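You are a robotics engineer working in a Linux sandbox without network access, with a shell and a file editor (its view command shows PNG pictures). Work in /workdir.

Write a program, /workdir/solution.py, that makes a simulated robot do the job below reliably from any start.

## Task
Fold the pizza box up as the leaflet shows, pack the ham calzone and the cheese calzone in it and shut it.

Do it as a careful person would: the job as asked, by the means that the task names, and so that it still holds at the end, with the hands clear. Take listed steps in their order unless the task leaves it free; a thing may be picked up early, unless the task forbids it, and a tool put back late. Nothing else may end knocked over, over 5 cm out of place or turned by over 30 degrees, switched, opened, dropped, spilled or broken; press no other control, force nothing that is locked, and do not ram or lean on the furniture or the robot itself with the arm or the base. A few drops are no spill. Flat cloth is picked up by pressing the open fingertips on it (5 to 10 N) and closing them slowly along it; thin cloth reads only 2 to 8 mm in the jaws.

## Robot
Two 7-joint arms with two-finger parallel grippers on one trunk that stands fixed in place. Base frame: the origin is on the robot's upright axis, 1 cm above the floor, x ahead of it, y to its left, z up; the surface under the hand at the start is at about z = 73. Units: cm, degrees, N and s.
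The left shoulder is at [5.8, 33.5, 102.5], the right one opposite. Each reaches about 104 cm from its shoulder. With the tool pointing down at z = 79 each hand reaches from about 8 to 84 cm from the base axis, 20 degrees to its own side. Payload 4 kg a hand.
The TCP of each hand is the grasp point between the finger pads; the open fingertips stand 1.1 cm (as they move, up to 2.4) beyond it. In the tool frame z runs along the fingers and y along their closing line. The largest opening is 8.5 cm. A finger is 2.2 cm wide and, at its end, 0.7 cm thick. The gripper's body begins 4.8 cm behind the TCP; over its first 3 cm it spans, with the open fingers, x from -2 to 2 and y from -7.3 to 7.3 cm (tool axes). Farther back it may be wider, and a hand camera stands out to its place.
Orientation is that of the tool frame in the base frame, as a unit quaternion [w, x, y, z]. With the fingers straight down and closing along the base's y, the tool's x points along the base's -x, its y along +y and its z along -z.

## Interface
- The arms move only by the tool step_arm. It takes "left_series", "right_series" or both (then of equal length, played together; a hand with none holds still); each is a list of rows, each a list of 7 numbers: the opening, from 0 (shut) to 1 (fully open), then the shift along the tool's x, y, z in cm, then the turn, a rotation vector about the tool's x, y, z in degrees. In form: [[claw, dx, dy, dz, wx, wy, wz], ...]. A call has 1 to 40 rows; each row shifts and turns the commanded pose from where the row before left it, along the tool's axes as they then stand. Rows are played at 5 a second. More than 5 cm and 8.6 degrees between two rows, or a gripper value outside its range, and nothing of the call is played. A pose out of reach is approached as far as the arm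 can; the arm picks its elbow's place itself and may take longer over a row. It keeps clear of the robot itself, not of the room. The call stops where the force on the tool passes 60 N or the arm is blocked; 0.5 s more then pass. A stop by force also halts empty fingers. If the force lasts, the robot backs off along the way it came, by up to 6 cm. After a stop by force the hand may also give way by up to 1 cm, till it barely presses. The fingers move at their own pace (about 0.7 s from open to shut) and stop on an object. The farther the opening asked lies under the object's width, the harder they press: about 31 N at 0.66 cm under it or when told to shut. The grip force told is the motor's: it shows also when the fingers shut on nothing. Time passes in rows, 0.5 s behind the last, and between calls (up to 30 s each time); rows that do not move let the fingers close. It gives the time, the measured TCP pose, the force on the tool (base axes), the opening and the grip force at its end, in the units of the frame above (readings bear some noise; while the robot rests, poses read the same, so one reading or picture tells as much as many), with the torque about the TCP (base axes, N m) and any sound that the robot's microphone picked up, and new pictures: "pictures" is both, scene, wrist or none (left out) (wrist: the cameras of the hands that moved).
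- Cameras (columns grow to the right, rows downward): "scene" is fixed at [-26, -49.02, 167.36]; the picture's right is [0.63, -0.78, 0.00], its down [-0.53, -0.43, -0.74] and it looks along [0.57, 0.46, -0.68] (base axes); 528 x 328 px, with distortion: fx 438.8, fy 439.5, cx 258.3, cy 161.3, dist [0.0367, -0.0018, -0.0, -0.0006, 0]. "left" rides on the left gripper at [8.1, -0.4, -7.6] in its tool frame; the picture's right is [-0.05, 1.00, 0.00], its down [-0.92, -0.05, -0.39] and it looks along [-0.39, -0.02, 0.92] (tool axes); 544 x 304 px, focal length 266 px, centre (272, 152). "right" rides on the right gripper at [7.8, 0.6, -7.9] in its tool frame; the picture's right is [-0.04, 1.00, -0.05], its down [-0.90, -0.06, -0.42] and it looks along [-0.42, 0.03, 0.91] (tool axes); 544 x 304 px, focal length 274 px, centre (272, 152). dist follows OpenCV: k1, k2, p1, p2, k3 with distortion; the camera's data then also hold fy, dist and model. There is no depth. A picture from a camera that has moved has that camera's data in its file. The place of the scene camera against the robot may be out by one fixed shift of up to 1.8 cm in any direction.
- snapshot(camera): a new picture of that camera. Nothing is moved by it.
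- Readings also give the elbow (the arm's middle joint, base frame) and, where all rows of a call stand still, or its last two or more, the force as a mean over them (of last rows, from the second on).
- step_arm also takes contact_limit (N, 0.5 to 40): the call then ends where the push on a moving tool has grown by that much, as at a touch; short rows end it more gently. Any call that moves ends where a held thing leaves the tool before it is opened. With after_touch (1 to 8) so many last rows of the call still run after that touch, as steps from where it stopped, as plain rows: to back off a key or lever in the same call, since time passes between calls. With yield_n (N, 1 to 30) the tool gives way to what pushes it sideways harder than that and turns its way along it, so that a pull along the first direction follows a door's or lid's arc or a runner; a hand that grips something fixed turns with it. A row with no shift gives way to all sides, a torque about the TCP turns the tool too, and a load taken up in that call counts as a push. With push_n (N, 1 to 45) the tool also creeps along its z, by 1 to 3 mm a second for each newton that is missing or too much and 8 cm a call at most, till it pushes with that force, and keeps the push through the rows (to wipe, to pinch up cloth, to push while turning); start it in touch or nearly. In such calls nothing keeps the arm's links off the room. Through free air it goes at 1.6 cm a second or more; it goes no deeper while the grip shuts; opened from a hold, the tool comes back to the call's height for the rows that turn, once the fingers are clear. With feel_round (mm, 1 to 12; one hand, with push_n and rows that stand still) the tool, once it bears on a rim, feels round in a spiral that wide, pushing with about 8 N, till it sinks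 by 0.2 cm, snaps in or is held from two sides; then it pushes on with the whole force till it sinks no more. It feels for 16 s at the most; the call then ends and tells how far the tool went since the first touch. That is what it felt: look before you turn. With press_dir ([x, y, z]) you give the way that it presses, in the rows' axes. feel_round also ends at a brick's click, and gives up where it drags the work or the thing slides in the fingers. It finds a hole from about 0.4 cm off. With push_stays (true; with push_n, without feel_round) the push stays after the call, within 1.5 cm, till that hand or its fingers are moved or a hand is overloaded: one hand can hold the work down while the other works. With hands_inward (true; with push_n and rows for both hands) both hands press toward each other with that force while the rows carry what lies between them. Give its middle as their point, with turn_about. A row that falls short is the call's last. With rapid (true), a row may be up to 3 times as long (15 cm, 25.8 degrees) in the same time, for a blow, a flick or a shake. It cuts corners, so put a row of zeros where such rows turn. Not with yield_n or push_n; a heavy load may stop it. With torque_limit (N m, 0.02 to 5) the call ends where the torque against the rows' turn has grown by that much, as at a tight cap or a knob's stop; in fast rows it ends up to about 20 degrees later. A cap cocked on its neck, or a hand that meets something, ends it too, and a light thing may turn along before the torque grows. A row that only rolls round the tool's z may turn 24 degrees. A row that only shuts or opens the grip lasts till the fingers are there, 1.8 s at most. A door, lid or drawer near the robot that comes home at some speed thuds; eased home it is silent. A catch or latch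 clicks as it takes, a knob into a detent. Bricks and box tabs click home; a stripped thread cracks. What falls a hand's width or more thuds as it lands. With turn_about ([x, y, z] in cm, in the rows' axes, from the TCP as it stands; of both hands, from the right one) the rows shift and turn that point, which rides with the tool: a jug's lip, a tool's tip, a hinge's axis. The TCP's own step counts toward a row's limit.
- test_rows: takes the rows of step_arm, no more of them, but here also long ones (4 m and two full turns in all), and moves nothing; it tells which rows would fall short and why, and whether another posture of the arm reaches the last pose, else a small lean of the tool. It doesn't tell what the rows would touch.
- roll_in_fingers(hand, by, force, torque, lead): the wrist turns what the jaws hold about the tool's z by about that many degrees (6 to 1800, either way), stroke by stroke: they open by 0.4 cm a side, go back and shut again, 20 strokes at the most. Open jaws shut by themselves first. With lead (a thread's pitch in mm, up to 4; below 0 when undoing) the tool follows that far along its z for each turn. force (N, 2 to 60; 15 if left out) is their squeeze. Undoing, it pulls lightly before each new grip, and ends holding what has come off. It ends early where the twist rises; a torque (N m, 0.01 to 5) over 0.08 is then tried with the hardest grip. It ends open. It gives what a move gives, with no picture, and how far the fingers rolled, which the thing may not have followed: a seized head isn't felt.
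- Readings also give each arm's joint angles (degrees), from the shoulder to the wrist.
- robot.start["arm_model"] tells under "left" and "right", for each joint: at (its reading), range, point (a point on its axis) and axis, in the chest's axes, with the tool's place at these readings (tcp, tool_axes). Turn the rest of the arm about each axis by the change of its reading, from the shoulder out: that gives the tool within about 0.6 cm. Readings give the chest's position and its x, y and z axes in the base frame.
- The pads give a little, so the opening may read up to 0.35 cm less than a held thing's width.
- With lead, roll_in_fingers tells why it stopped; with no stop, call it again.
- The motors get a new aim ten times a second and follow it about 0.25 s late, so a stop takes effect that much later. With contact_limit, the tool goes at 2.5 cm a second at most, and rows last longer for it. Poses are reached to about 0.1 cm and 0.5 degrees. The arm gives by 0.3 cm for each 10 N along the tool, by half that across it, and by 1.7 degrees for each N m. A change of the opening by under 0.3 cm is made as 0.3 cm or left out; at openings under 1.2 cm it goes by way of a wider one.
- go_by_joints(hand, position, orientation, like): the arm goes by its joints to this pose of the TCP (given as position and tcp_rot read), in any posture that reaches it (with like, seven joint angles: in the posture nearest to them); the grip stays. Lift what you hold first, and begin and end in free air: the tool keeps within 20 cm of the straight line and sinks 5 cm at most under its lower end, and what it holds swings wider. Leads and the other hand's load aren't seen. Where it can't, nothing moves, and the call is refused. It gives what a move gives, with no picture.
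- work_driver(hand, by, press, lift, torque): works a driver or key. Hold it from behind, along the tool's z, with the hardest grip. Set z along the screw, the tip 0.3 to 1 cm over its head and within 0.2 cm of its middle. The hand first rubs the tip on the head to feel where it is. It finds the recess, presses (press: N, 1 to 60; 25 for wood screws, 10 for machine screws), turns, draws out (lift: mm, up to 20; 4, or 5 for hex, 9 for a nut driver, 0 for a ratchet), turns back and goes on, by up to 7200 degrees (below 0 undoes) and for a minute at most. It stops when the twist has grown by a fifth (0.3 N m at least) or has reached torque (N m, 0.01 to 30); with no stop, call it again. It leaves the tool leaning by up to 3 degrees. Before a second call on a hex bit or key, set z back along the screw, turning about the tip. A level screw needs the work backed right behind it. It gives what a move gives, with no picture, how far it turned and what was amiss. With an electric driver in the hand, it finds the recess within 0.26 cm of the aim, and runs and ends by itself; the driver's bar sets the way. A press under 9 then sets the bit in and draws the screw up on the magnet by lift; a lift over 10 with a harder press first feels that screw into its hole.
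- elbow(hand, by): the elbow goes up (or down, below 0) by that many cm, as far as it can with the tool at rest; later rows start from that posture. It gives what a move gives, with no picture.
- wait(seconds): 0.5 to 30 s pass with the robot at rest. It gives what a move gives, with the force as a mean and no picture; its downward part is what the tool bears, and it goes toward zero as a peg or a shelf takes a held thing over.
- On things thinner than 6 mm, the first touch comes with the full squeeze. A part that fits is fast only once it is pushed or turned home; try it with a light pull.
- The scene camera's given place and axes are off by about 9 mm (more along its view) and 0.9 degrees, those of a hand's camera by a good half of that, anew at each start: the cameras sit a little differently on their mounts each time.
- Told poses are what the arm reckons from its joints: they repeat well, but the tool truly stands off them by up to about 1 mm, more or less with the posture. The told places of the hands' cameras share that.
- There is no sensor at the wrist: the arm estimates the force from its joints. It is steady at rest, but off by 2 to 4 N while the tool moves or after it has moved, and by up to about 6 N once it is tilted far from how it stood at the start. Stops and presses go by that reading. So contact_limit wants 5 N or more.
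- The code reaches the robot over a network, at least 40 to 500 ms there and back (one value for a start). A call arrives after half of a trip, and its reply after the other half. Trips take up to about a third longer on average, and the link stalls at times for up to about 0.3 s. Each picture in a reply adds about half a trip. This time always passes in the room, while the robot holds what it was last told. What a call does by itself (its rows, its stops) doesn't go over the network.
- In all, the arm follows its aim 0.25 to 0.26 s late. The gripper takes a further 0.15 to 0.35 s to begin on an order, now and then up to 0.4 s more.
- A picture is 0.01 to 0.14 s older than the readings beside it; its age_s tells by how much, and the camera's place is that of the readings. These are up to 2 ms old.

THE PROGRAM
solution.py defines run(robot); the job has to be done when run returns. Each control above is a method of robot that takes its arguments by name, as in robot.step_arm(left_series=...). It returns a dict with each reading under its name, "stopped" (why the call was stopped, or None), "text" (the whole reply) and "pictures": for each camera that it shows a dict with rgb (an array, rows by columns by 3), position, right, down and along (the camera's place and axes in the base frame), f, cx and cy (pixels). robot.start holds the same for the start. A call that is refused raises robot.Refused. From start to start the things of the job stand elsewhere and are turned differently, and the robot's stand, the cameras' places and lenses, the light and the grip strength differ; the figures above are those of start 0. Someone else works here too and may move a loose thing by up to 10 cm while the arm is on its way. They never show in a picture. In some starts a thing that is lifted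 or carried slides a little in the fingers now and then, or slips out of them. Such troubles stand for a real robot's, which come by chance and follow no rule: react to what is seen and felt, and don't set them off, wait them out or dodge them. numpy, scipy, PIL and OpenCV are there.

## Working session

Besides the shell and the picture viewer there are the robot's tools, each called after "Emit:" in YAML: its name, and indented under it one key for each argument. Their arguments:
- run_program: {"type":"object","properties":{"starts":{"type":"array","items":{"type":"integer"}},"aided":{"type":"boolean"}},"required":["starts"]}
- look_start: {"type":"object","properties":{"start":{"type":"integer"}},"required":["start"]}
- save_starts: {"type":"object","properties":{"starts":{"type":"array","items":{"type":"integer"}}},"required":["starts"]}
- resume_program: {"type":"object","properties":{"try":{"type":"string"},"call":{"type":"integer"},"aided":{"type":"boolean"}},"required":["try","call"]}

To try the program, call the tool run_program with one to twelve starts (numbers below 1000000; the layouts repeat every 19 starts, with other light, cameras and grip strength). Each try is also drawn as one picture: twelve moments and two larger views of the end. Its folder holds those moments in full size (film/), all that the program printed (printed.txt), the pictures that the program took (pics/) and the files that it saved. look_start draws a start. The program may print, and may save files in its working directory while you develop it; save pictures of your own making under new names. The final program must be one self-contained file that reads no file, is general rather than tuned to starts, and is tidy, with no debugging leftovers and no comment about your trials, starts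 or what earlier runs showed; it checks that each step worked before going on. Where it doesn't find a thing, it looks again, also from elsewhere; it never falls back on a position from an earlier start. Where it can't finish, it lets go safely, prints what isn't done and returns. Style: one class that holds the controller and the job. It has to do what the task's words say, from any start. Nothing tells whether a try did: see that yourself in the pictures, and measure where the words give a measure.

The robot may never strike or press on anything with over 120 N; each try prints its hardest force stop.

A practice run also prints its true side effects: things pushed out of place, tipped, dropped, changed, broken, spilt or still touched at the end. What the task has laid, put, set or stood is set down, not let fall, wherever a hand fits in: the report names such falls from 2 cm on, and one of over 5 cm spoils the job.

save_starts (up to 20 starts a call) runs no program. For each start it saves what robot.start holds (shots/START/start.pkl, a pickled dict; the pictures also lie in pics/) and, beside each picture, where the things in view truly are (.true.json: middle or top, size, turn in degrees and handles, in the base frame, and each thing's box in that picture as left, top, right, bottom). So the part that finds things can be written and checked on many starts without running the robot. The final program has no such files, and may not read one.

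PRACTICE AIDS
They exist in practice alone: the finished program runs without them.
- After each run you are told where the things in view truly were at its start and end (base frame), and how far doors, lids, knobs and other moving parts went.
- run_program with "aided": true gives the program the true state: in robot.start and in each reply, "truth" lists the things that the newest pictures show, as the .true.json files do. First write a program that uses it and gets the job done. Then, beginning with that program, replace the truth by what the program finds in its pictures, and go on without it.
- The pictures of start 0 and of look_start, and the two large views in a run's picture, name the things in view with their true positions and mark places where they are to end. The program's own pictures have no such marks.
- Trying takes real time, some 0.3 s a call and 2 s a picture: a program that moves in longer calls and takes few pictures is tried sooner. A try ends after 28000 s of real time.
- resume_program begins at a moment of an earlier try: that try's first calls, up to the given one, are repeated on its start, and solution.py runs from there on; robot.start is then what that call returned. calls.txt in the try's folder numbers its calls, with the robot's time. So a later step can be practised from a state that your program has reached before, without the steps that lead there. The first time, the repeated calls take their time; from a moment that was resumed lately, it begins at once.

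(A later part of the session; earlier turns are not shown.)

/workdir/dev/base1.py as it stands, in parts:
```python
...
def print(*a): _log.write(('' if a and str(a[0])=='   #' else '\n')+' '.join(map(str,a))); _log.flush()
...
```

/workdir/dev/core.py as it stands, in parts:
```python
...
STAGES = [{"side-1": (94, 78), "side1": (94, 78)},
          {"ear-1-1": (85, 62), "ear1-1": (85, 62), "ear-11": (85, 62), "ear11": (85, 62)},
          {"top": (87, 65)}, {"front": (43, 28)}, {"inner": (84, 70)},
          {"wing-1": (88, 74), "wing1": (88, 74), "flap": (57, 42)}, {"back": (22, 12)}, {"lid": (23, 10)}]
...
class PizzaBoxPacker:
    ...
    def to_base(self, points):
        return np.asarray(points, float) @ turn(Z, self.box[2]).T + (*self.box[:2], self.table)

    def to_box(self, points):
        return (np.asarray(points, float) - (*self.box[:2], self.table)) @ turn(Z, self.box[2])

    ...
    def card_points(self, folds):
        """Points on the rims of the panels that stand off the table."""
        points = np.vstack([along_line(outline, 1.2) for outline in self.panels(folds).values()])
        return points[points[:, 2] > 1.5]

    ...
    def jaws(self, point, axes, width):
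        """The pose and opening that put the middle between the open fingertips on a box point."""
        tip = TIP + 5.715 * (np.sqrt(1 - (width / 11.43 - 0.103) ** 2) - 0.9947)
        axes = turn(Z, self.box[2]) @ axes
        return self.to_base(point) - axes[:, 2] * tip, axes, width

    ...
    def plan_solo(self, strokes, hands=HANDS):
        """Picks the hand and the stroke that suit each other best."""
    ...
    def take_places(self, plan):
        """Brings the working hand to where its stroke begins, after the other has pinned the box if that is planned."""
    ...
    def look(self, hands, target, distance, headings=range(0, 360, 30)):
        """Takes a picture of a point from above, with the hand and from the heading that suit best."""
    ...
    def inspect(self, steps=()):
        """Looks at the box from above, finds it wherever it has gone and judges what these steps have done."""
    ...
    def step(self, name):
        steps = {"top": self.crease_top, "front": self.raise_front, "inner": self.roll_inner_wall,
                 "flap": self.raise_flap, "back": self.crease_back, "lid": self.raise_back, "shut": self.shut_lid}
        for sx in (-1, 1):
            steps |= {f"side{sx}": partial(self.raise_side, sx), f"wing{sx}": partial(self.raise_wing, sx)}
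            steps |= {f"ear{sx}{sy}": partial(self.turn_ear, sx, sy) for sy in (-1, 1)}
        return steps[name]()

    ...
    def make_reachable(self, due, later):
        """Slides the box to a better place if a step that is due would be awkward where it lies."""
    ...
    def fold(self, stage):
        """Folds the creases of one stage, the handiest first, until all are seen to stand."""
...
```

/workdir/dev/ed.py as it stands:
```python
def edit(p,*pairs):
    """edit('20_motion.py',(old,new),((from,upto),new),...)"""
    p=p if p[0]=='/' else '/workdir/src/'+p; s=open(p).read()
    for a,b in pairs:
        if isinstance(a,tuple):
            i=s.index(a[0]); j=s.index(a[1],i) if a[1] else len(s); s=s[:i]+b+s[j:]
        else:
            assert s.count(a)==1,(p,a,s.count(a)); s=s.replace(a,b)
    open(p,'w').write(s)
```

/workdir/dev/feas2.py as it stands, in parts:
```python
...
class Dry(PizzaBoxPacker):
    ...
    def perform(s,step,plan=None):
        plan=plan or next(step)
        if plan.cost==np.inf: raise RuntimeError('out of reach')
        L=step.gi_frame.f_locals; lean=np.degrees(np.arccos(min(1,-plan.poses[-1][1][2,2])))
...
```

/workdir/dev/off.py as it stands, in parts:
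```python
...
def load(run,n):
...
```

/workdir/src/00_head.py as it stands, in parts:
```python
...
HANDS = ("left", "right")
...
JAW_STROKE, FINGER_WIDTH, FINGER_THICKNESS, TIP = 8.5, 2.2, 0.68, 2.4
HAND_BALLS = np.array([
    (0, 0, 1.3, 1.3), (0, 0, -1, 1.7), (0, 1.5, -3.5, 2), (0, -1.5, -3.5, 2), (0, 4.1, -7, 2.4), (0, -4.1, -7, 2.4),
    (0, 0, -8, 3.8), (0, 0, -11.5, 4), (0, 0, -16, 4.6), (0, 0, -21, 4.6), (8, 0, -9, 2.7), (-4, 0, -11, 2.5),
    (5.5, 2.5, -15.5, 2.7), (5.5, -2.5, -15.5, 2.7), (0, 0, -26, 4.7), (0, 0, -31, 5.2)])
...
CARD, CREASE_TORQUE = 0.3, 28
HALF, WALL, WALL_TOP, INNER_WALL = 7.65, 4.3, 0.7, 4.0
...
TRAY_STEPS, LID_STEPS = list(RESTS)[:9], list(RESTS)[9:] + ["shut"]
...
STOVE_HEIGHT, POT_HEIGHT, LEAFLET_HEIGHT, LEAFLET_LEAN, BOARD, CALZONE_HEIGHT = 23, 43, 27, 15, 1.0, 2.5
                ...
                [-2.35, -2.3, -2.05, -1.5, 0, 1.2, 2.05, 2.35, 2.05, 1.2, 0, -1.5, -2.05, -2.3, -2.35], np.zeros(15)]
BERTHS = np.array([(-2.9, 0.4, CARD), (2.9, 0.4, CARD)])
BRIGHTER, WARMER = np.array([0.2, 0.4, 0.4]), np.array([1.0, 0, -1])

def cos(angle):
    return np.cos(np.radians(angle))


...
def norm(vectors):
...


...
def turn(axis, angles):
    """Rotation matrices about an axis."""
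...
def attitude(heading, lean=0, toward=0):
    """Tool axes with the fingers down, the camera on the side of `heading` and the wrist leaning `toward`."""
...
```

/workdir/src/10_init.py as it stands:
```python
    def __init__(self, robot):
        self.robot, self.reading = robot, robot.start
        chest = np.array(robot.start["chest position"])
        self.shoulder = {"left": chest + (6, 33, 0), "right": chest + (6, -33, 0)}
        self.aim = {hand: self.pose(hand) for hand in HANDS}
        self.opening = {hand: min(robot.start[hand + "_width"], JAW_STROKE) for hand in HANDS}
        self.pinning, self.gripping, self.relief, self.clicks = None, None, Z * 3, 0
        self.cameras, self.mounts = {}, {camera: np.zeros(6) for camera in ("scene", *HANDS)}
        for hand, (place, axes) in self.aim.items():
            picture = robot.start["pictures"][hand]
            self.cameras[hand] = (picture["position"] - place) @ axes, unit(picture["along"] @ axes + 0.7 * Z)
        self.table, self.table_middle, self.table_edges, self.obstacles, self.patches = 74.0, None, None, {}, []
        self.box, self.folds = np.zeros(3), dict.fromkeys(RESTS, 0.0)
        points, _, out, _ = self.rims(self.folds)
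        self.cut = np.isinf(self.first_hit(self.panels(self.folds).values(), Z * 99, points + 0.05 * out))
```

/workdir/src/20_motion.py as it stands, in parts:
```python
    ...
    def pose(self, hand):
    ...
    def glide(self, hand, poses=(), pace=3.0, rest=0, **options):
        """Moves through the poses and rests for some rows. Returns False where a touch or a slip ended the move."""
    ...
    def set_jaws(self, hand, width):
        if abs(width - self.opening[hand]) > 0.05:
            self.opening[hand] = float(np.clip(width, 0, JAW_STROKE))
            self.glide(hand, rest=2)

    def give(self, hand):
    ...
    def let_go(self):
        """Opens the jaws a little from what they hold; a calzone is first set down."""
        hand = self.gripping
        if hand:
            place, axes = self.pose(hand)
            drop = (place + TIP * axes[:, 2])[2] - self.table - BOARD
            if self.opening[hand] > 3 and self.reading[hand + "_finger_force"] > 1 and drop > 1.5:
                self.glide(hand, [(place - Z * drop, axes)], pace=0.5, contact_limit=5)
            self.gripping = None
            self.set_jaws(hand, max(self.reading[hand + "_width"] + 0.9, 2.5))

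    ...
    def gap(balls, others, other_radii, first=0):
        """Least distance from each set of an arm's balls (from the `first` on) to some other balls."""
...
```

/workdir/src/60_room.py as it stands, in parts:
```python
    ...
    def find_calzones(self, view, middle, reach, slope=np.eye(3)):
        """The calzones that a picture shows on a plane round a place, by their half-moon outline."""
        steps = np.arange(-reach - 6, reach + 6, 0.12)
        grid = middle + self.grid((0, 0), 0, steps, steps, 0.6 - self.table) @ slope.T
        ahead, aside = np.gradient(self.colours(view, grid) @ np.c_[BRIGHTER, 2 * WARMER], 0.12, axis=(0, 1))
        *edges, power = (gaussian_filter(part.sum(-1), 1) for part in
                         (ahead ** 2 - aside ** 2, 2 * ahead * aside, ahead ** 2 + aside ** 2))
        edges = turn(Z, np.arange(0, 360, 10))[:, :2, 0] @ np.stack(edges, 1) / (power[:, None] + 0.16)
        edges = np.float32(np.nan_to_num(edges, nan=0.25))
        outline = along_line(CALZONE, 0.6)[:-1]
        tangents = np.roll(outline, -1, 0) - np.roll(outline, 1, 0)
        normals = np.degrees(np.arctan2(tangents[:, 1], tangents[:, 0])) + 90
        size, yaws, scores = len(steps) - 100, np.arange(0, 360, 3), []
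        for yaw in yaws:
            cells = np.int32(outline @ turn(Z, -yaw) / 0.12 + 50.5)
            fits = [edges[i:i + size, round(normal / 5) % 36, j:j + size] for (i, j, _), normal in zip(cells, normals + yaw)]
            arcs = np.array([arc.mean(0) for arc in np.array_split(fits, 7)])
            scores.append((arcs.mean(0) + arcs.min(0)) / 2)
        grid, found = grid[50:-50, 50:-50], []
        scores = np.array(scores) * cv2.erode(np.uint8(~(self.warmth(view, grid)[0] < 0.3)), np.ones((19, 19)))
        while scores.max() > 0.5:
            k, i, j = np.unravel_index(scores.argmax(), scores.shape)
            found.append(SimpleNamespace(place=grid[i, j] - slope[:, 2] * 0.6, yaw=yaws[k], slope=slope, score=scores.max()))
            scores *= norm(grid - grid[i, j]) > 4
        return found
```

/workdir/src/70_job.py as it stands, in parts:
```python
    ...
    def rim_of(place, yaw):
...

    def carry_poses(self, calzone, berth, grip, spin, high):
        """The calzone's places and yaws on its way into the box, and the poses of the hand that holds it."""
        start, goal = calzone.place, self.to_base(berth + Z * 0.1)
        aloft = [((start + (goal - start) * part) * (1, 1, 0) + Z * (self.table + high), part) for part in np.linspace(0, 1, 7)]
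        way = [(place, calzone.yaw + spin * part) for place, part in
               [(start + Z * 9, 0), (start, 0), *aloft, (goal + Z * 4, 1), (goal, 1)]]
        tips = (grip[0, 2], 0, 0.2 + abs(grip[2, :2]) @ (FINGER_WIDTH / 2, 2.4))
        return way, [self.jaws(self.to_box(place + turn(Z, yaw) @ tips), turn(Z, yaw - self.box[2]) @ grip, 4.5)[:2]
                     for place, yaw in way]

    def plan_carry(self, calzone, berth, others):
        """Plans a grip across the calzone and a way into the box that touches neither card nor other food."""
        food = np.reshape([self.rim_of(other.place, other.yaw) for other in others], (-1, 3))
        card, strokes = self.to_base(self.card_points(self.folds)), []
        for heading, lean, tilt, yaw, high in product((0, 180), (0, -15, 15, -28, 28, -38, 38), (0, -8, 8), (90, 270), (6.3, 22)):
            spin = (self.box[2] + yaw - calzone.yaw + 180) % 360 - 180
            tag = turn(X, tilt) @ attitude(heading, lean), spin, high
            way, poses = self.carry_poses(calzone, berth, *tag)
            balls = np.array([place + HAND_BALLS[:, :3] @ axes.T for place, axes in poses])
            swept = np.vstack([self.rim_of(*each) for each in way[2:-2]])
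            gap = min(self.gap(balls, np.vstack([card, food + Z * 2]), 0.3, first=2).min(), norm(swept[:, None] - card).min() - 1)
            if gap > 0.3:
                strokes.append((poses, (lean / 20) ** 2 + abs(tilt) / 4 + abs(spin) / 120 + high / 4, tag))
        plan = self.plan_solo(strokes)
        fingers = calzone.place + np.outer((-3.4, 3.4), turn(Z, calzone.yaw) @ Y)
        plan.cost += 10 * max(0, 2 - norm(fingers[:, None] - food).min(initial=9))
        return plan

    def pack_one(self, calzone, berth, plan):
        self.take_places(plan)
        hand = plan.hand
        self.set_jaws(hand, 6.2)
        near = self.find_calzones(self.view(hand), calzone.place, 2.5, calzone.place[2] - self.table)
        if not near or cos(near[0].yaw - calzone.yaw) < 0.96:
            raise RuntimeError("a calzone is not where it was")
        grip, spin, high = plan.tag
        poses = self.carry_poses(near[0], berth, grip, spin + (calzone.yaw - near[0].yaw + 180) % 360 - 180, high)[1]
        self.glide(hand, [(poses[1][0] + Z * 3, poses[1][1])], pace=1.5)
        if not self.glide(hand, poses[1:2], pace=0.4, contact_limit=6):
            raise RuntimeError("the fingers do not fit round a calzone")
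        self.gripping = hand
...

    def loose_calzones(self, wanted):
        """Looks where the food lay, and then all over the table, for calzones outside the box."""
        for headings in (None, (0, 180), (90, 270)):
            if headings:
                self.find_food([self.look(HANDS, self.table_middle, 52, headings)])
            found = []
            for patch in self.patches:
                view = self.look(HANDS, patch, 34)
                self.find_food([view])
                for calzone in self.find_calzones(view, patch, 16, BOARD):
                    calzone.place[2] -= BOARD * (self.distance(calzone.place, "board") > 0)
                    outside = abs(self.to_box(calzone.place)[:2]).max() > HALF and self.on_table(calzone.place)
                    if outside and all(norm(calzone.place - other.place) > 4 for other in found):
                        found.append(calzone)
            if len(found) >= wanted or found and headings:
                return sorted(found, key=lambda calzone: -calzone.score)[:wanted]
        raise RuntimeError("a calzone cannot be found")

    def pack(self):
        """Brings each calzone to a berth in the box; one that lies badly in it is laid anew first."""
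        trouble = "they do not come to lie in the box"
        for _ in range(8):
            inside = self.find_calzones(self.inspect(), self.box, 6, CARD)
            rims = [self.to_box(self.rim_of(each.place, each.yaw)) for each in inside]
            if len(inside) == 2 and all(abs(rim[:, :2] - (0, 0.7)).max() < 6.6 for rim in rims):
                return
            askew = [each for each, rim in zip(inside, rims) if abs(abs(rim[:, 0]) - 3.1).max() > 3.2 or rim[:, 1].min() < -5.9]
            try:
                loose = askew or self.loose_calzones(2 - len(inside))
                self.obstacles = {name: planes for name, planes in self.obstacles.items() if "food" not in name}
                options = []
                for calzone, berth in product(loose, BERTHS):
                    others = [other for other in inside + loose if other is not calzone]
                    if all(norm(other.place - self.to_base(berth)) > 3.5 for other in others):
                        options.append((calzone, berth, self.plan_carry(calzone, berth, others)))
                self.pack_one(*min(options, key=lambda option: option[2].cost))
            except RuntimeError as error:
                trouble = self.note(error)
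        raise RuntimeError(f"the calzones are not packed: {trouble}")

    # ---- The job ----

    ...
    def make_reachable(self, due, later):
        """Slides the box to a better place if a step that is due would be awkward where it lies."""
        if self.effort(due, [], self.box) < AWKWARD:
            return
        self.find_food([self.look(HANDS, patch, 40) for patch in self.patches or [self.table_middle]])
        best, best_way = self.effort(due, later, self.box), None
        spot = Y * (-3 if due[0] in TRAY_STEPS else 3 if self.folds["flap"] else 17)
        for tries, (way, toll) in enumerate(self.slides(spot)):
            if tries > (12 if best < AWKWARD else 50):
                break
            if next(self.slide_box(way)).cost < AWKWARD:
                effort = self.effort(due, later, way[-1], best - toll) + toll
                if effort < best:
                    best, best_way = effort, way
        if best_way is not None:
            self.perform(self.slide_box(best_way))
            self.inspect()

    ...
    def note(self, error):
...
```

View /workdir/v/a.png

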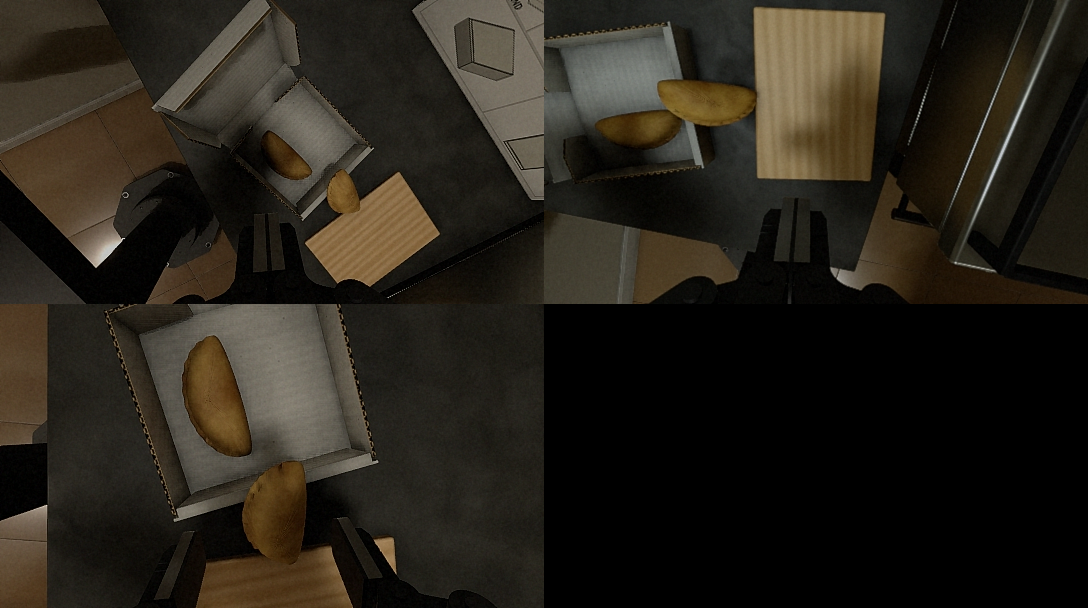

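```bash
cd /workdir/dev && python3 - <<'E'
from ed import edit
edit('60_room.py',(", slope=slope, score",", score"))
open('../src/60_room.py','a').write('''
    def find_perched(self, view, spot):
        """The calzones near a spot that lie across the top of a wall rather than flat below it."""
        x, y, _ = self.to_box(spot)
        out = np.sign(x) * X if abs(x) > -y else -Y
        found = self.find_calzones(view, self.to_base((x, y, BOARD / 2)), 10)
        for slope in turn(turn(Z, self.box[2] + 90) @ out, np.arange(-26, 27, 13)):
            found += self.find_calzones(view, self.to_base(np.where(out, out * HALF, (x, y, WALL + CARD))), 5, slope)
        return [each for each in found if each.place[2] > self.table + PERCHED
                and all(other.score <= each.score or norm((other.place - each.place)[:2]) > 4 for other in found)]
''')
edit('00_head.py',("BERTHS = np.array([(-2.9, 0.4, CARD), (2.9, 0.4, CARD)])\n","BERTHS, PERCHED = np.array([(-2.9, 0.4, CARD), (2.9, 0.4, CARD)]), 1.9\n"))
edit('10_init.py',("self.pinning, self.gripping, self.relief, self.clicks = None, None, Z * 3, 0","self.pinning, self.gripping, self.relief, self.clicks, self.slipped_at = None, None, Z * 3, 0, None"))
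edit('20_motion.py',("            self.glide(hand, rest=2)\n","            any(self.glide(hand, rest=2) for _ in range(3))\n"),
 ('self.reading[hand + "_finger_force"] > 1 and','self.reading[hand + "_finger_force"] > 0.7 and'))
edit('70_job.py',
 (("    def carry_poses","    def loose_calzones"),'''    def carry_poses(self, calzone, berth, grip, spin, high):
        """The calzone's places and yaws on its way into the box, and the poses of the hand that holds it."""
        start, goal = calzone.place, self.to_base(berth + Z * 0.1)
        level = max(self.table + high, start[2] + 4.5)
        aloft = [(np.r_[(start + (goal - start) * part)[:2], level], part) for part in np.linspace(0, 1, 7)]
        way = [(place, calzone.yaw + spin * part) for place, part in
               [(start + Z * 9, 0), (start, 0), *aloft, (goal + Z * 4, 1), (goal, 1)]]
        tips = (grip[0, 2], 0, 0.2 + abs(grip[2, 0]) * FINGER_WIDTH / 2)
        return way, [self.jaws(self.to_box(place + turn(Z, yaw) @ tips), turn(Z, yaw - self.box[2]) @ grip, 4.5)[:2]
                     for place, yaw in way]

    def plan_carry(self, calzone, berth, others):
        """Plans a grip across the calzone and a way into the box that touches neither card nor other food."""
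        food = np.reshape([self.rim_of(other.place, other.yaw) for other in others], (-1, 3))
        card, strokes = self.to_base(self.card_points(self.folds)), []
        for heading, lean, yaw, high in product((0, 180), (0, -15, 15, -28, 28, -38, 38), (90, 270), (5.7, 22)):
            spin = (self.box[2] + yaw - calzone.yaw + 180) % 360 - 180
            tag = attitude(heading, lean), spin, high
            way, poses = self.carry_poses(calzone, berth, *tag)
            balls = np.array([place + HAND_BALLS[:, :3] @ axes.T for place, axes in poses])
            swept = np.vstack([self.rim_of(*each) for each in way[2:-2]])
            if min(self.gap(balls, np.vstack([card, food + Z * 2]), 0.6, first=2).min(), norm(swept[:, None] - card).min() - 1) > 0:
                strokes.append((poses, (lean / 20) ** 2 + abs(spin) / 120 + high / 4, tag))
        plan = self.plan_solo(strokes)
        fingers = calzone.place + np.outer((-3.4, 3.4), turn(Z, calzone.yaw) @ Y)
        plan.cost += 10 * max(0, 2 - norm(fingers[:, None] - food).min(initial=9))
        return plan

    def take_softly(self, hand, place, axes):
        """Feels for what the calzone lies on, and grips it just above that with the least squeeze that holds it."""
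        self.glide(hand, [(place + Z * 3, axes)], pace=1.5)
        free = self.glide(hand, [(place + Z * 0.3, axes)], pace=0.3, contact_limit=5)
        if not free:
            raise RuntimeError("the fingers do not fit round a calzone")
        self.glide(hand, [(place - Z * 1.8, axes)], pace=0.08, contact_limit=5)
        self.glide(hand, [(self.aim[hand][0] + Z * 0.4, axes)], pace=0.3)
        self.gripping = hand
        for width in (4.5, 4.38, 4.26, 4.14, 4.02):
            self.set_jaws(hand, 5.1)
            self.set_jaws(hand, width)
            if self.reading[hand + "_finger_force"] > 2:
                return

    def pack_one(self, calzone, berth, plan):
        self.take_places(plan)
        hand, (grip, spin, high) = plan.hand, plan.tag
        self.set_jaws(hand, 6.1)
        view, perched = self.view(hand), calzone.place[2] > self.table + PERCHED
        near = self.find_perched(view, calzone.place) if perched else self.find_calzones(view, calzone.place, 2.5)
        if not near or cos(near[0].yaw - calzone.yaw) < 0.96:
            raise RuntimeError("a calzone is not where it was")
        spin += (calzone.yaw - near[0].yaw + 180) % 360 - 180
        _, grasp, *way = self.carry_poses(near[0], berth, grip, spin, high)[1]
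        self.take_softly(hand, *grasp)
        while not self.glide(hand, way, pace=1, rest=1):
            self.glide(hand, rest=3)
            if self.reading[hand + "_finger_force"] < 0.7:
                self.slipped_at = self.pose(hand)[0] - Z * 4
                raise RuntimeError("a calzone slipped from the fingers")
            way = way[np.argmin([norm(place - self.pose(hand)[0]) for place, _ in way]):]
        self.let_go()
        self.glide(hand, [(way[-1][0] + Z * 4, way[-1][1])], pace=1)

'''),
 ("self.find_calzones(view, patch, 16, BOARD)","self.find_calzones(view, patch, 16)"),
 ('''for calzones outside the box."""
''','''for calzones outside the box."""
        if self.slipped_at is not None:
            perched = self.find_perched(self.look(HANDS, self.slipped_at, 28), self.slipped_at)
            if perched:
                return perched
            self.slipped_at = None
'''),
 ('"""Looks where the food lay, and then','"""Looks where food fell or lay, and then'),
 (("    def pack(self","    # ---- The job"),'''    def pack(self):
        """Brings the calzones to their berths, first the nearer one to the farther berth, so that neither passes over the other."""
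        trouble = "they do not come to lie in the box"
        for _ in range(9):
            inside = self.find_calzones(self.inspect(), self.to_base(Z * CARD), 6)
            if len(inside) > 1:
                return
            berths = [berth for berth in BERTHS if all(
                (self.to_box(self.rim_of(each.place, each.yaw))[:, 0] * np.sign(berth[0])).max() < 0.1 for each in inside)]
            try:
                loose = self.loose_calzones(2 - len(inside)) if berths else inside
                self.obstacles = {name: planes for name, planes in self.obstacles.items() if "food" not in name}
                options = []
                for calzone, berth in product(loose, berths or BERTHS):
                    plan = self.plan_carry(calzone, berth, [other for other in inside + loose if other is not calzone])
                    start = self.to_box(calzone.place)
                    options.append((plan.cost + norm(start) / 2 - norm(start - berth) / 4, calzone, berth, plan))
                self.pack_one(*min(options, key=lambda option: option[0])[1:])
            except RuntimeError as error:
                trouble = self.note(error)
        raise RuntimeError(f"the calzones are not packed: {trouble}")

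'''),
 ('3 if self.folds["flap"] else 17','17 if due[0] in LID_STEPS[:3] else 3'))
E
cd ..; python3 dev/mk.py; cat dev/sv.py | head -30; dev/feas2.sh
```

```text
from vis import *
import glob,os
def runs(): return sorted(glob.glob('/workdir/runs/049_*')+glob.glob('/workdir/runs/050_*'),key=lambda d:int(d.split('start')[1]))
def load(d):
    i=int(d.split('start')[1]); s,st=job(i); V,T,B=pickle.load(open(d+'/views.pkl','rb'))
    for v in V: v.rgb=np.float32(v.rgb); v.colour=np.log(cv2.GaussianBlur(v.rgb,(0,0),.8)+8)
    if os.path.exists(d+'/cal.pkl'): s.box,s.table,s.mounts=pickle.load(open(d+'/cal.pkl','rb'))
    if os.path.exists(d+'/room.pkl'): s.__dict__.update(pickle.load(open(d+'/room.pkl','rb')))
    return i,s,V,T,B
if __name__=='__main__':
  for d in runs():
    i,s,V,T,B=load(d); S=pickle.load(open(glob.glob(d+'/state*.pkl')[0],'rb')); s.box,s.table,s.mounts=S['box'],S['table'],S['mounts']
    z=np.mean([T[k]['pivot'][2] for k in T if 'pivot' in T[k]]+[T['pizza box']['centre'][2]])-.15
    r=s.fit_box(V[:2]+V[3:7],True,1.0); print(i,np.array(r),s.box-B,'dz %.2f'%(s.table-z),T['pizza box']['foot_top_z'][0],'%.2f'%s.table,s.mounts['left'],s.mounts['right'])
    pickle.dump((s.box,s.table,s.mounts),open(d+'/cal.pkl','wb'))bash: dev/feas2.sh: Permission denied
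```

```bash
cd /workdir; nproc; cat > dev/feas3.py <<'E'
"""dry run from the survey states of runs: feas3.py RUN..."""
from off import *
from feas2 import Dry
for r in sys.argv[1:]:
    f=min(glob.glob(f'/workdir/runs/{r}/state*.pkl'),key=lambda f:int(f.split('state')[-1][:-4]))
    s=Dry.__new__(Dry); s.__dict__.update(pickle.load(open(f,'rb')))
    s.reading=pickle.load(open(min(glob.glob(f'/workdir/runs/{r}/view*.pkl'),key=lambda f:int(f.split('view')[-1][:-4])),'rb'))[0]
    i=int(r.split('start')[1]); s.o=f'{i} L{i%19} {s.box.round().astype(int)}'; t=time.time(); T=s.T
    try:
        for st in STAGES: s.fold(st); s.o+=' |'
        s.make_reachable(['shut'],[]); s.perform(s.step('shut'))
    except RuntimeError as e: s.o+=str(e)
    C=[SimpleNamespace(place=np.array([*T[k]['centre'][:2],s.table+1]),yaw=T[k]['yaw']) for k in ('ham calzone','cheese calzone')]
    s.obstacles={k:v for k,v in s.obstacles.items() if 'food' not in k}
    P=[s.plan_carry(c,b,[o]) for c,o in (C,C[::-1]) for b in BERTHS]
    print(s.o,'PACK',*[f'{p.hand[0]}{p.cost:.1f}/{np.degrees(np.arccos(-p.tag[0][2,2])):.0f}' if p.cost<99 else '-' for p in P],f'{time.time()-t:.0f}s',flush=True)
E
cd dev; export OMP_NUM_THREADS=1; ls -d ../runs/058* | xargs -n1 basename | xargs -P2 -n1 timeout 500 python3 feas3.py 2>&1 | sed 's/  */ /g' | cut -c1-330
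```

```text
2
20 L1 [ 63 31 -72] r4.7'' l5.7 | MOVEl[ 56 32 -32] r2.4' r2.8' l4.1 l4.2 | r4.4' | MOVEl[54 28 -2] r4.0' | r4.4 | MOVEl[78 27 88] r4.4'' r4.6' l5.0 | MOVEl[55 21 8] l3.1' | l5.2 | MOVEl[ 61 30 148] l3.8 PACK l7.7/0 l7.7/0 l6.0/0 l6.0/0 37s
21 L2 [ 58 18 -109] l3.0 r7.0'' | l2.3 r3.4' r3.6' l3.4' | r2.5' | r3.5' | l5.0'' | MOVEl[ 57 41 -179] r2.9' l3.5 r4.5 | MOVEl[ 57 18 -49] l1.5' | l4.6' | MOVEl[ 60 20 -209] l2.0 PACK l8.6/15 l8.6/15 l7.7/15 l7.7/15 39s
22 L3 [ 56 29 -24] r3.8'' r4.7'' | r2.1' r2.7' l3.5 l3.7 | r3.0 | r6.8'' | r3.5'' | MOVEl[ 68 26 116] r2.0 l2.6 l4.3' | MOVEl[ 52 20 -14] l1.3' | l3.6 | MOVEl[ 59 6 106] l2.1 PACK l4.0/15 l3.7/15 - - 23s
23 L4 [69 12 25] l5.5'' r6.1' | MOVEl[65 16 45] r2.6' r3.3' l3.3 l4.4' | r4.2'' | r3.8'' | r3.5'' | MOVEl[ 81 20 115] r3.6 l4.6 r4.8 | MOVEl[61 6 -5] l2.8' | l3.8 | MOVEl[ 67 13 145] l1.7 PACK - - - - 36s
24 L5 [58 16 1] r2.6' l3.4 | l1.5 r2.1' l2.2 l4.3' | MOVEl[ 55 16 -49] r1.7 | r3.0 | r2.9 | MOVEl[ 68 28 -219] l3.3' r4.0' r4.6'' | MOVEl[ 55 12 -399] l1.3' | l3.2 | MOVEl[ 62 10 -269] l1.6 PACK r2.5/0 l3.0/0 r2.6/0 r3.3/15 49s
25 L6 [ 43 18 -45] r3.3 l4.5'' | l1.8 l1.7 r2.0 r2.3' | r1.5 | r2.2 | r3.2' | MOVEl[55 15 75] r3.2' l3.4 r3.9' | r1.3' | MOVEr[ 38 15 -75] l2.5 | MOVEr[ 42 13 -95] l1.8 PACK r6.2/0 r6.2/0 r3.0/0 r3.0/0 37s
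28 L9 [60 14 9] l3.5 l4.6 | r1.8 l2.0 l2.2 l5.4' | MOVEl[ 54 14 -11] r1.6 | r2.6 | r2.4 | MOVEl[ 66 28 149] r2.6 r3.3' l3.4 | MOVEl[ 56 10 319] l1.1' | l3.5 | MOVEr[ 59 12 149] l1.4 PACK - - r8.3/15 r8.3/15 33s
26 L7 [40 21 8] l2.1 r3.4' | l1.2 r1.3 r1.9 l4.1' | MOVEl[ 36 22 -52] r1.6 | r1.9 | r4.1 | MOVEl[51 18 88] r3.2' l3.6' r4.5' | r1.4' | MOVEr[ 32 18 -42] l3.0 | MOVEl[45 15 88] l1.6 PACK r8.1/0 r11.5/0 r8.3/0 r8.3/0 39s
29 L10 [ 50 11 -59] l3.0 r5.1 | r1.7 l1.9 r2.3' l2.7 | r1.3 | r2.2 | l3.2' | MOVEl[46 -8 -9] l2.8 r3.1' l3.3 | l1.1' | MOVEr[ 48 6 -59] l3.1 | MOVEr[ 52 9 -219] l1.7 PACK r2.5/0 r2.5/0 l4.8/28 l4.8/28 28s
30 L11 [ 56 26 -97] l4.4 MOVEl[ 56 32 -77] r4.6'' | MOVEl[ 48 32 -37] r2.7' l3.2 l3.5 r3.5' | MOVEl[ 60 27 -87] r3.3' | r4.7'' | r3.0' | MOVEl[ 52 49 -177] r4.0' r4.6' l5.7 | MOVEl[ 51 26 -357] l3.0' | l6.1 | MOVEl[ 61 29 -297] r3.7'' PACK l2.5/0 l2.5/0 l14.1/15 l14.1/15 53s
32 L13 [ 57 15 -102] l2.7 r5.1'' | l1.5 r1.9 r2.0' l3.0' | r2.2' | r3.1' | r4.6' | MOVEl[ 53 -10 8] l2.3 r3.1' l3.2 | l1.2' | MOVEr[ 49 5 -32] l3.5 | MOVEr[51 -9 18] r2.9 PACK r2.1/0 r2.1/0 - - 31s
33 L14 [ 52 37 -87] l5.2 MOVEl[ 47 39 -67] r4.4'' | r2.2' l4.2 l6.5 l7.0' | MOVEl[ 58 35 -107] r4.1'' | r5.1'' | r6.2'' | MOVEl[ 50 57 -177] r4.9'' r5.7'' l7.2 | MOVEl[ 47 35 -37] l4.8' | l4.1 | MOVEl[ 52 44 -197] l5.1 PACK l9.6/15 l9.6/15 l6.6/0 l6.6/0 38s
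```

```bash
cd /workdir; for s in 30 33 23 25; do echo "== $s"; grep -v "track\|blocked" runs/058_start$s/log.txt | grep -B2 -A2 "!!" | sed 's/  */ /g' | cut -c1-150 | head -32; done
```

```text
== 30
survey 18 box[ 55.9 26.3 -96.9] err[-0. 0.1 -0.2] table 73.18/73.15
18 raise_panel side-1 l c2.5 lean 0 26
!! 45 the work is out of reach < perform perform take_places
 inspect 48 0.95 err[-0. -0. -0.2] LS=81/80 RS=0/0
51 slide_box [ 58.6 33.1 -67. ] l c0.3 lean 0 
--
106 turn_ear 1 1 l c2.1 lean 0 38
123 turn_ear -1 -1 l c2.8 lean 14 26
!! 140 the work is out of reach < perform perform take_places
 inspect 143 0.82 err[-0. -0.1 -0.2] LFE=81/78 RFE=82/-4 LBE=84/83 RBE=84/83
143 crease_inner_wall l c4.1 lean 0 38
!! 162 the finger finds no hold on the card's edge < perform perform crease_inner_wall bear_on_edge
 inspect 168 0.83 err[ 0. -0.1 -0.2] RFE=82/-4 IW=0/0
168 crease_inner_wall l c6.3 lean 28 38
--
 inspect 234 0.63 err[ 0. -0.1 0.1] RFE=82/-4 FW=52/0 IW=79/68
234 roll_inner_wall r c1.8 lean 12 14
!! 264 the tabs did not click home < perform perform roll_inner_wall seat_tabs
 inspect 269 0.71 err[ 0.1 -0.1 -0.2] LFE=79/67 RFE=82/-4 FW=50/0 WT=35/7
269 roll_inner_wall r c1.0 lean 12 14
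!! 298 the tabs did not click home < perform perform roll_inner_wall seat_tabs
== 33
survey 18 box[ 52.1 36.9 -87.3] err[ 0.1 -0. 0.2] table 74.70/74.75
18 raise_panel side-1 l c2.6 lean 0 26
!! 45 the work is out of reach < perform perform take_places
 inspect 48 0.96 err[ 0. -0.1 0.1] LS=81/80 RS=0/0
53 slide_box [ 46.6 40.1 -77.1] l c0.6 lean 0 
--
107 turn_ear 1 1 l c2.2 lean 0 26
124 turn_ear -1 -1 l c2.2 lean 0 26
!! 139 the work is out of reach < perform perform take_places
 inspect 142 0.83 err[ 0. -0.1 0.3] LFE=87/86 RFE=82/-7 LBE=84/84 RBE=84/84
144 slide_box [ 52.9 40.4 -85.2] l c0.2 lean 0 
--
 inspect 437 0.72 err[-0. -0.1 -0.1] RFE=90/-9
439 pack [54.4 5.4 75.7] 186 2.9 l c5.7 (np.float64(49.931463266381286), 6.3)
!! 449 a calzone slipped from the fingers < pack_one pack_one
 inspect 454 0.70 err[-0. -0.2 0.2] RS=90/62 RFE=90/-9
456 pack [54.6 5. 75.7] 186 2.9 l c5.9 (np.float64(50.217438644682545), 6.3)
 inspect 473 0.71 err[-0.1 -0.1 -0.1] RFE=90/-9
!! 473 the work is out of reach < perform perform take_places
 inspect 475 0.74 err[-0.1 -0.1 -0.1] RFE=90/-9
 inspect 479 0.73 err[-0. -0.2 0.2] RS=91/62 RFE=90/-9
!! 479 the work is out of reach < perform perform take_places
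 inspect 481 0.73 err[-0.1 -0.2 0.1] RS=91/62 RFE=90/-9 BW=37/46 LID=33/22
 inspect 485 0.73 err[-0. -0.2 0.3] RS=91/62 RFE=90/-9 BW=37/46 LID=33/22
!! 485 the work is out of reach < perform perform take_places
 inspect 487 0.71 err[-0. -0.2 0.4] RS=91/62 RFE=90/-9 BW=37/46 LID=33/22
 inspect 491 0.75 err[-0. -0.2 0.3] RS=91/62 RFE=90/-9 BW=37/46 LID=33/22
!! 491 the work is out of reach < perform perform take_places
 inspect 493 0.74 err[-0. -0.2 0.4] RS=91/62 RFE=90/-9 BW=36/46 LID=34/22
 inspect 497 0.73 err[-0. -0.3 0.4] RS=91/62 RFE=90/-9 BW=36/46 LID=34/22
!! 497 the work is out of reach < perform perform take_places
 inspect 499 0.74 err[-0. -0.3 0.3] RS=92/62 RFE=90/-9 BW=36/46 LID=34/22
== 23
== 25
197 roll_inner_wall r c2.3 lean 0 26
REFUSED go_by_joints gaps 5.3/5.3/9.0 5.7/5.6/18.5
!! 227 the tabs did not click home < perform perform roll_inner_wall seat_tabs
 inspect 232 0.85 err[-0. 0. -0.] WT=93/90
232 raise_panel wing-1 l c3.4 lean 0 26
--
 inspect 376 0.81 err[-0.1 -0. 0.3] BW=8/17 LID=19/-2
378 pack [51.5 -8.1 75.9] 126 2.9 l c3.2 (np.float64(82.58329579694583), 6.3)
!! 389 a calzone slipped from the fingers < pack_one pack_one
 inspect 394 0.73 err[ 0.1 -0.1 0.2] BW=8/17 LID=19/-2 FL=57/0
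400 pack [51.2 -8.4 75.9] 123 2.9 l c3.2 (np.float64(85.32320782932914), 6.3)
!! 411 a calzone slipped from the fingers < pack_one pack_one
```

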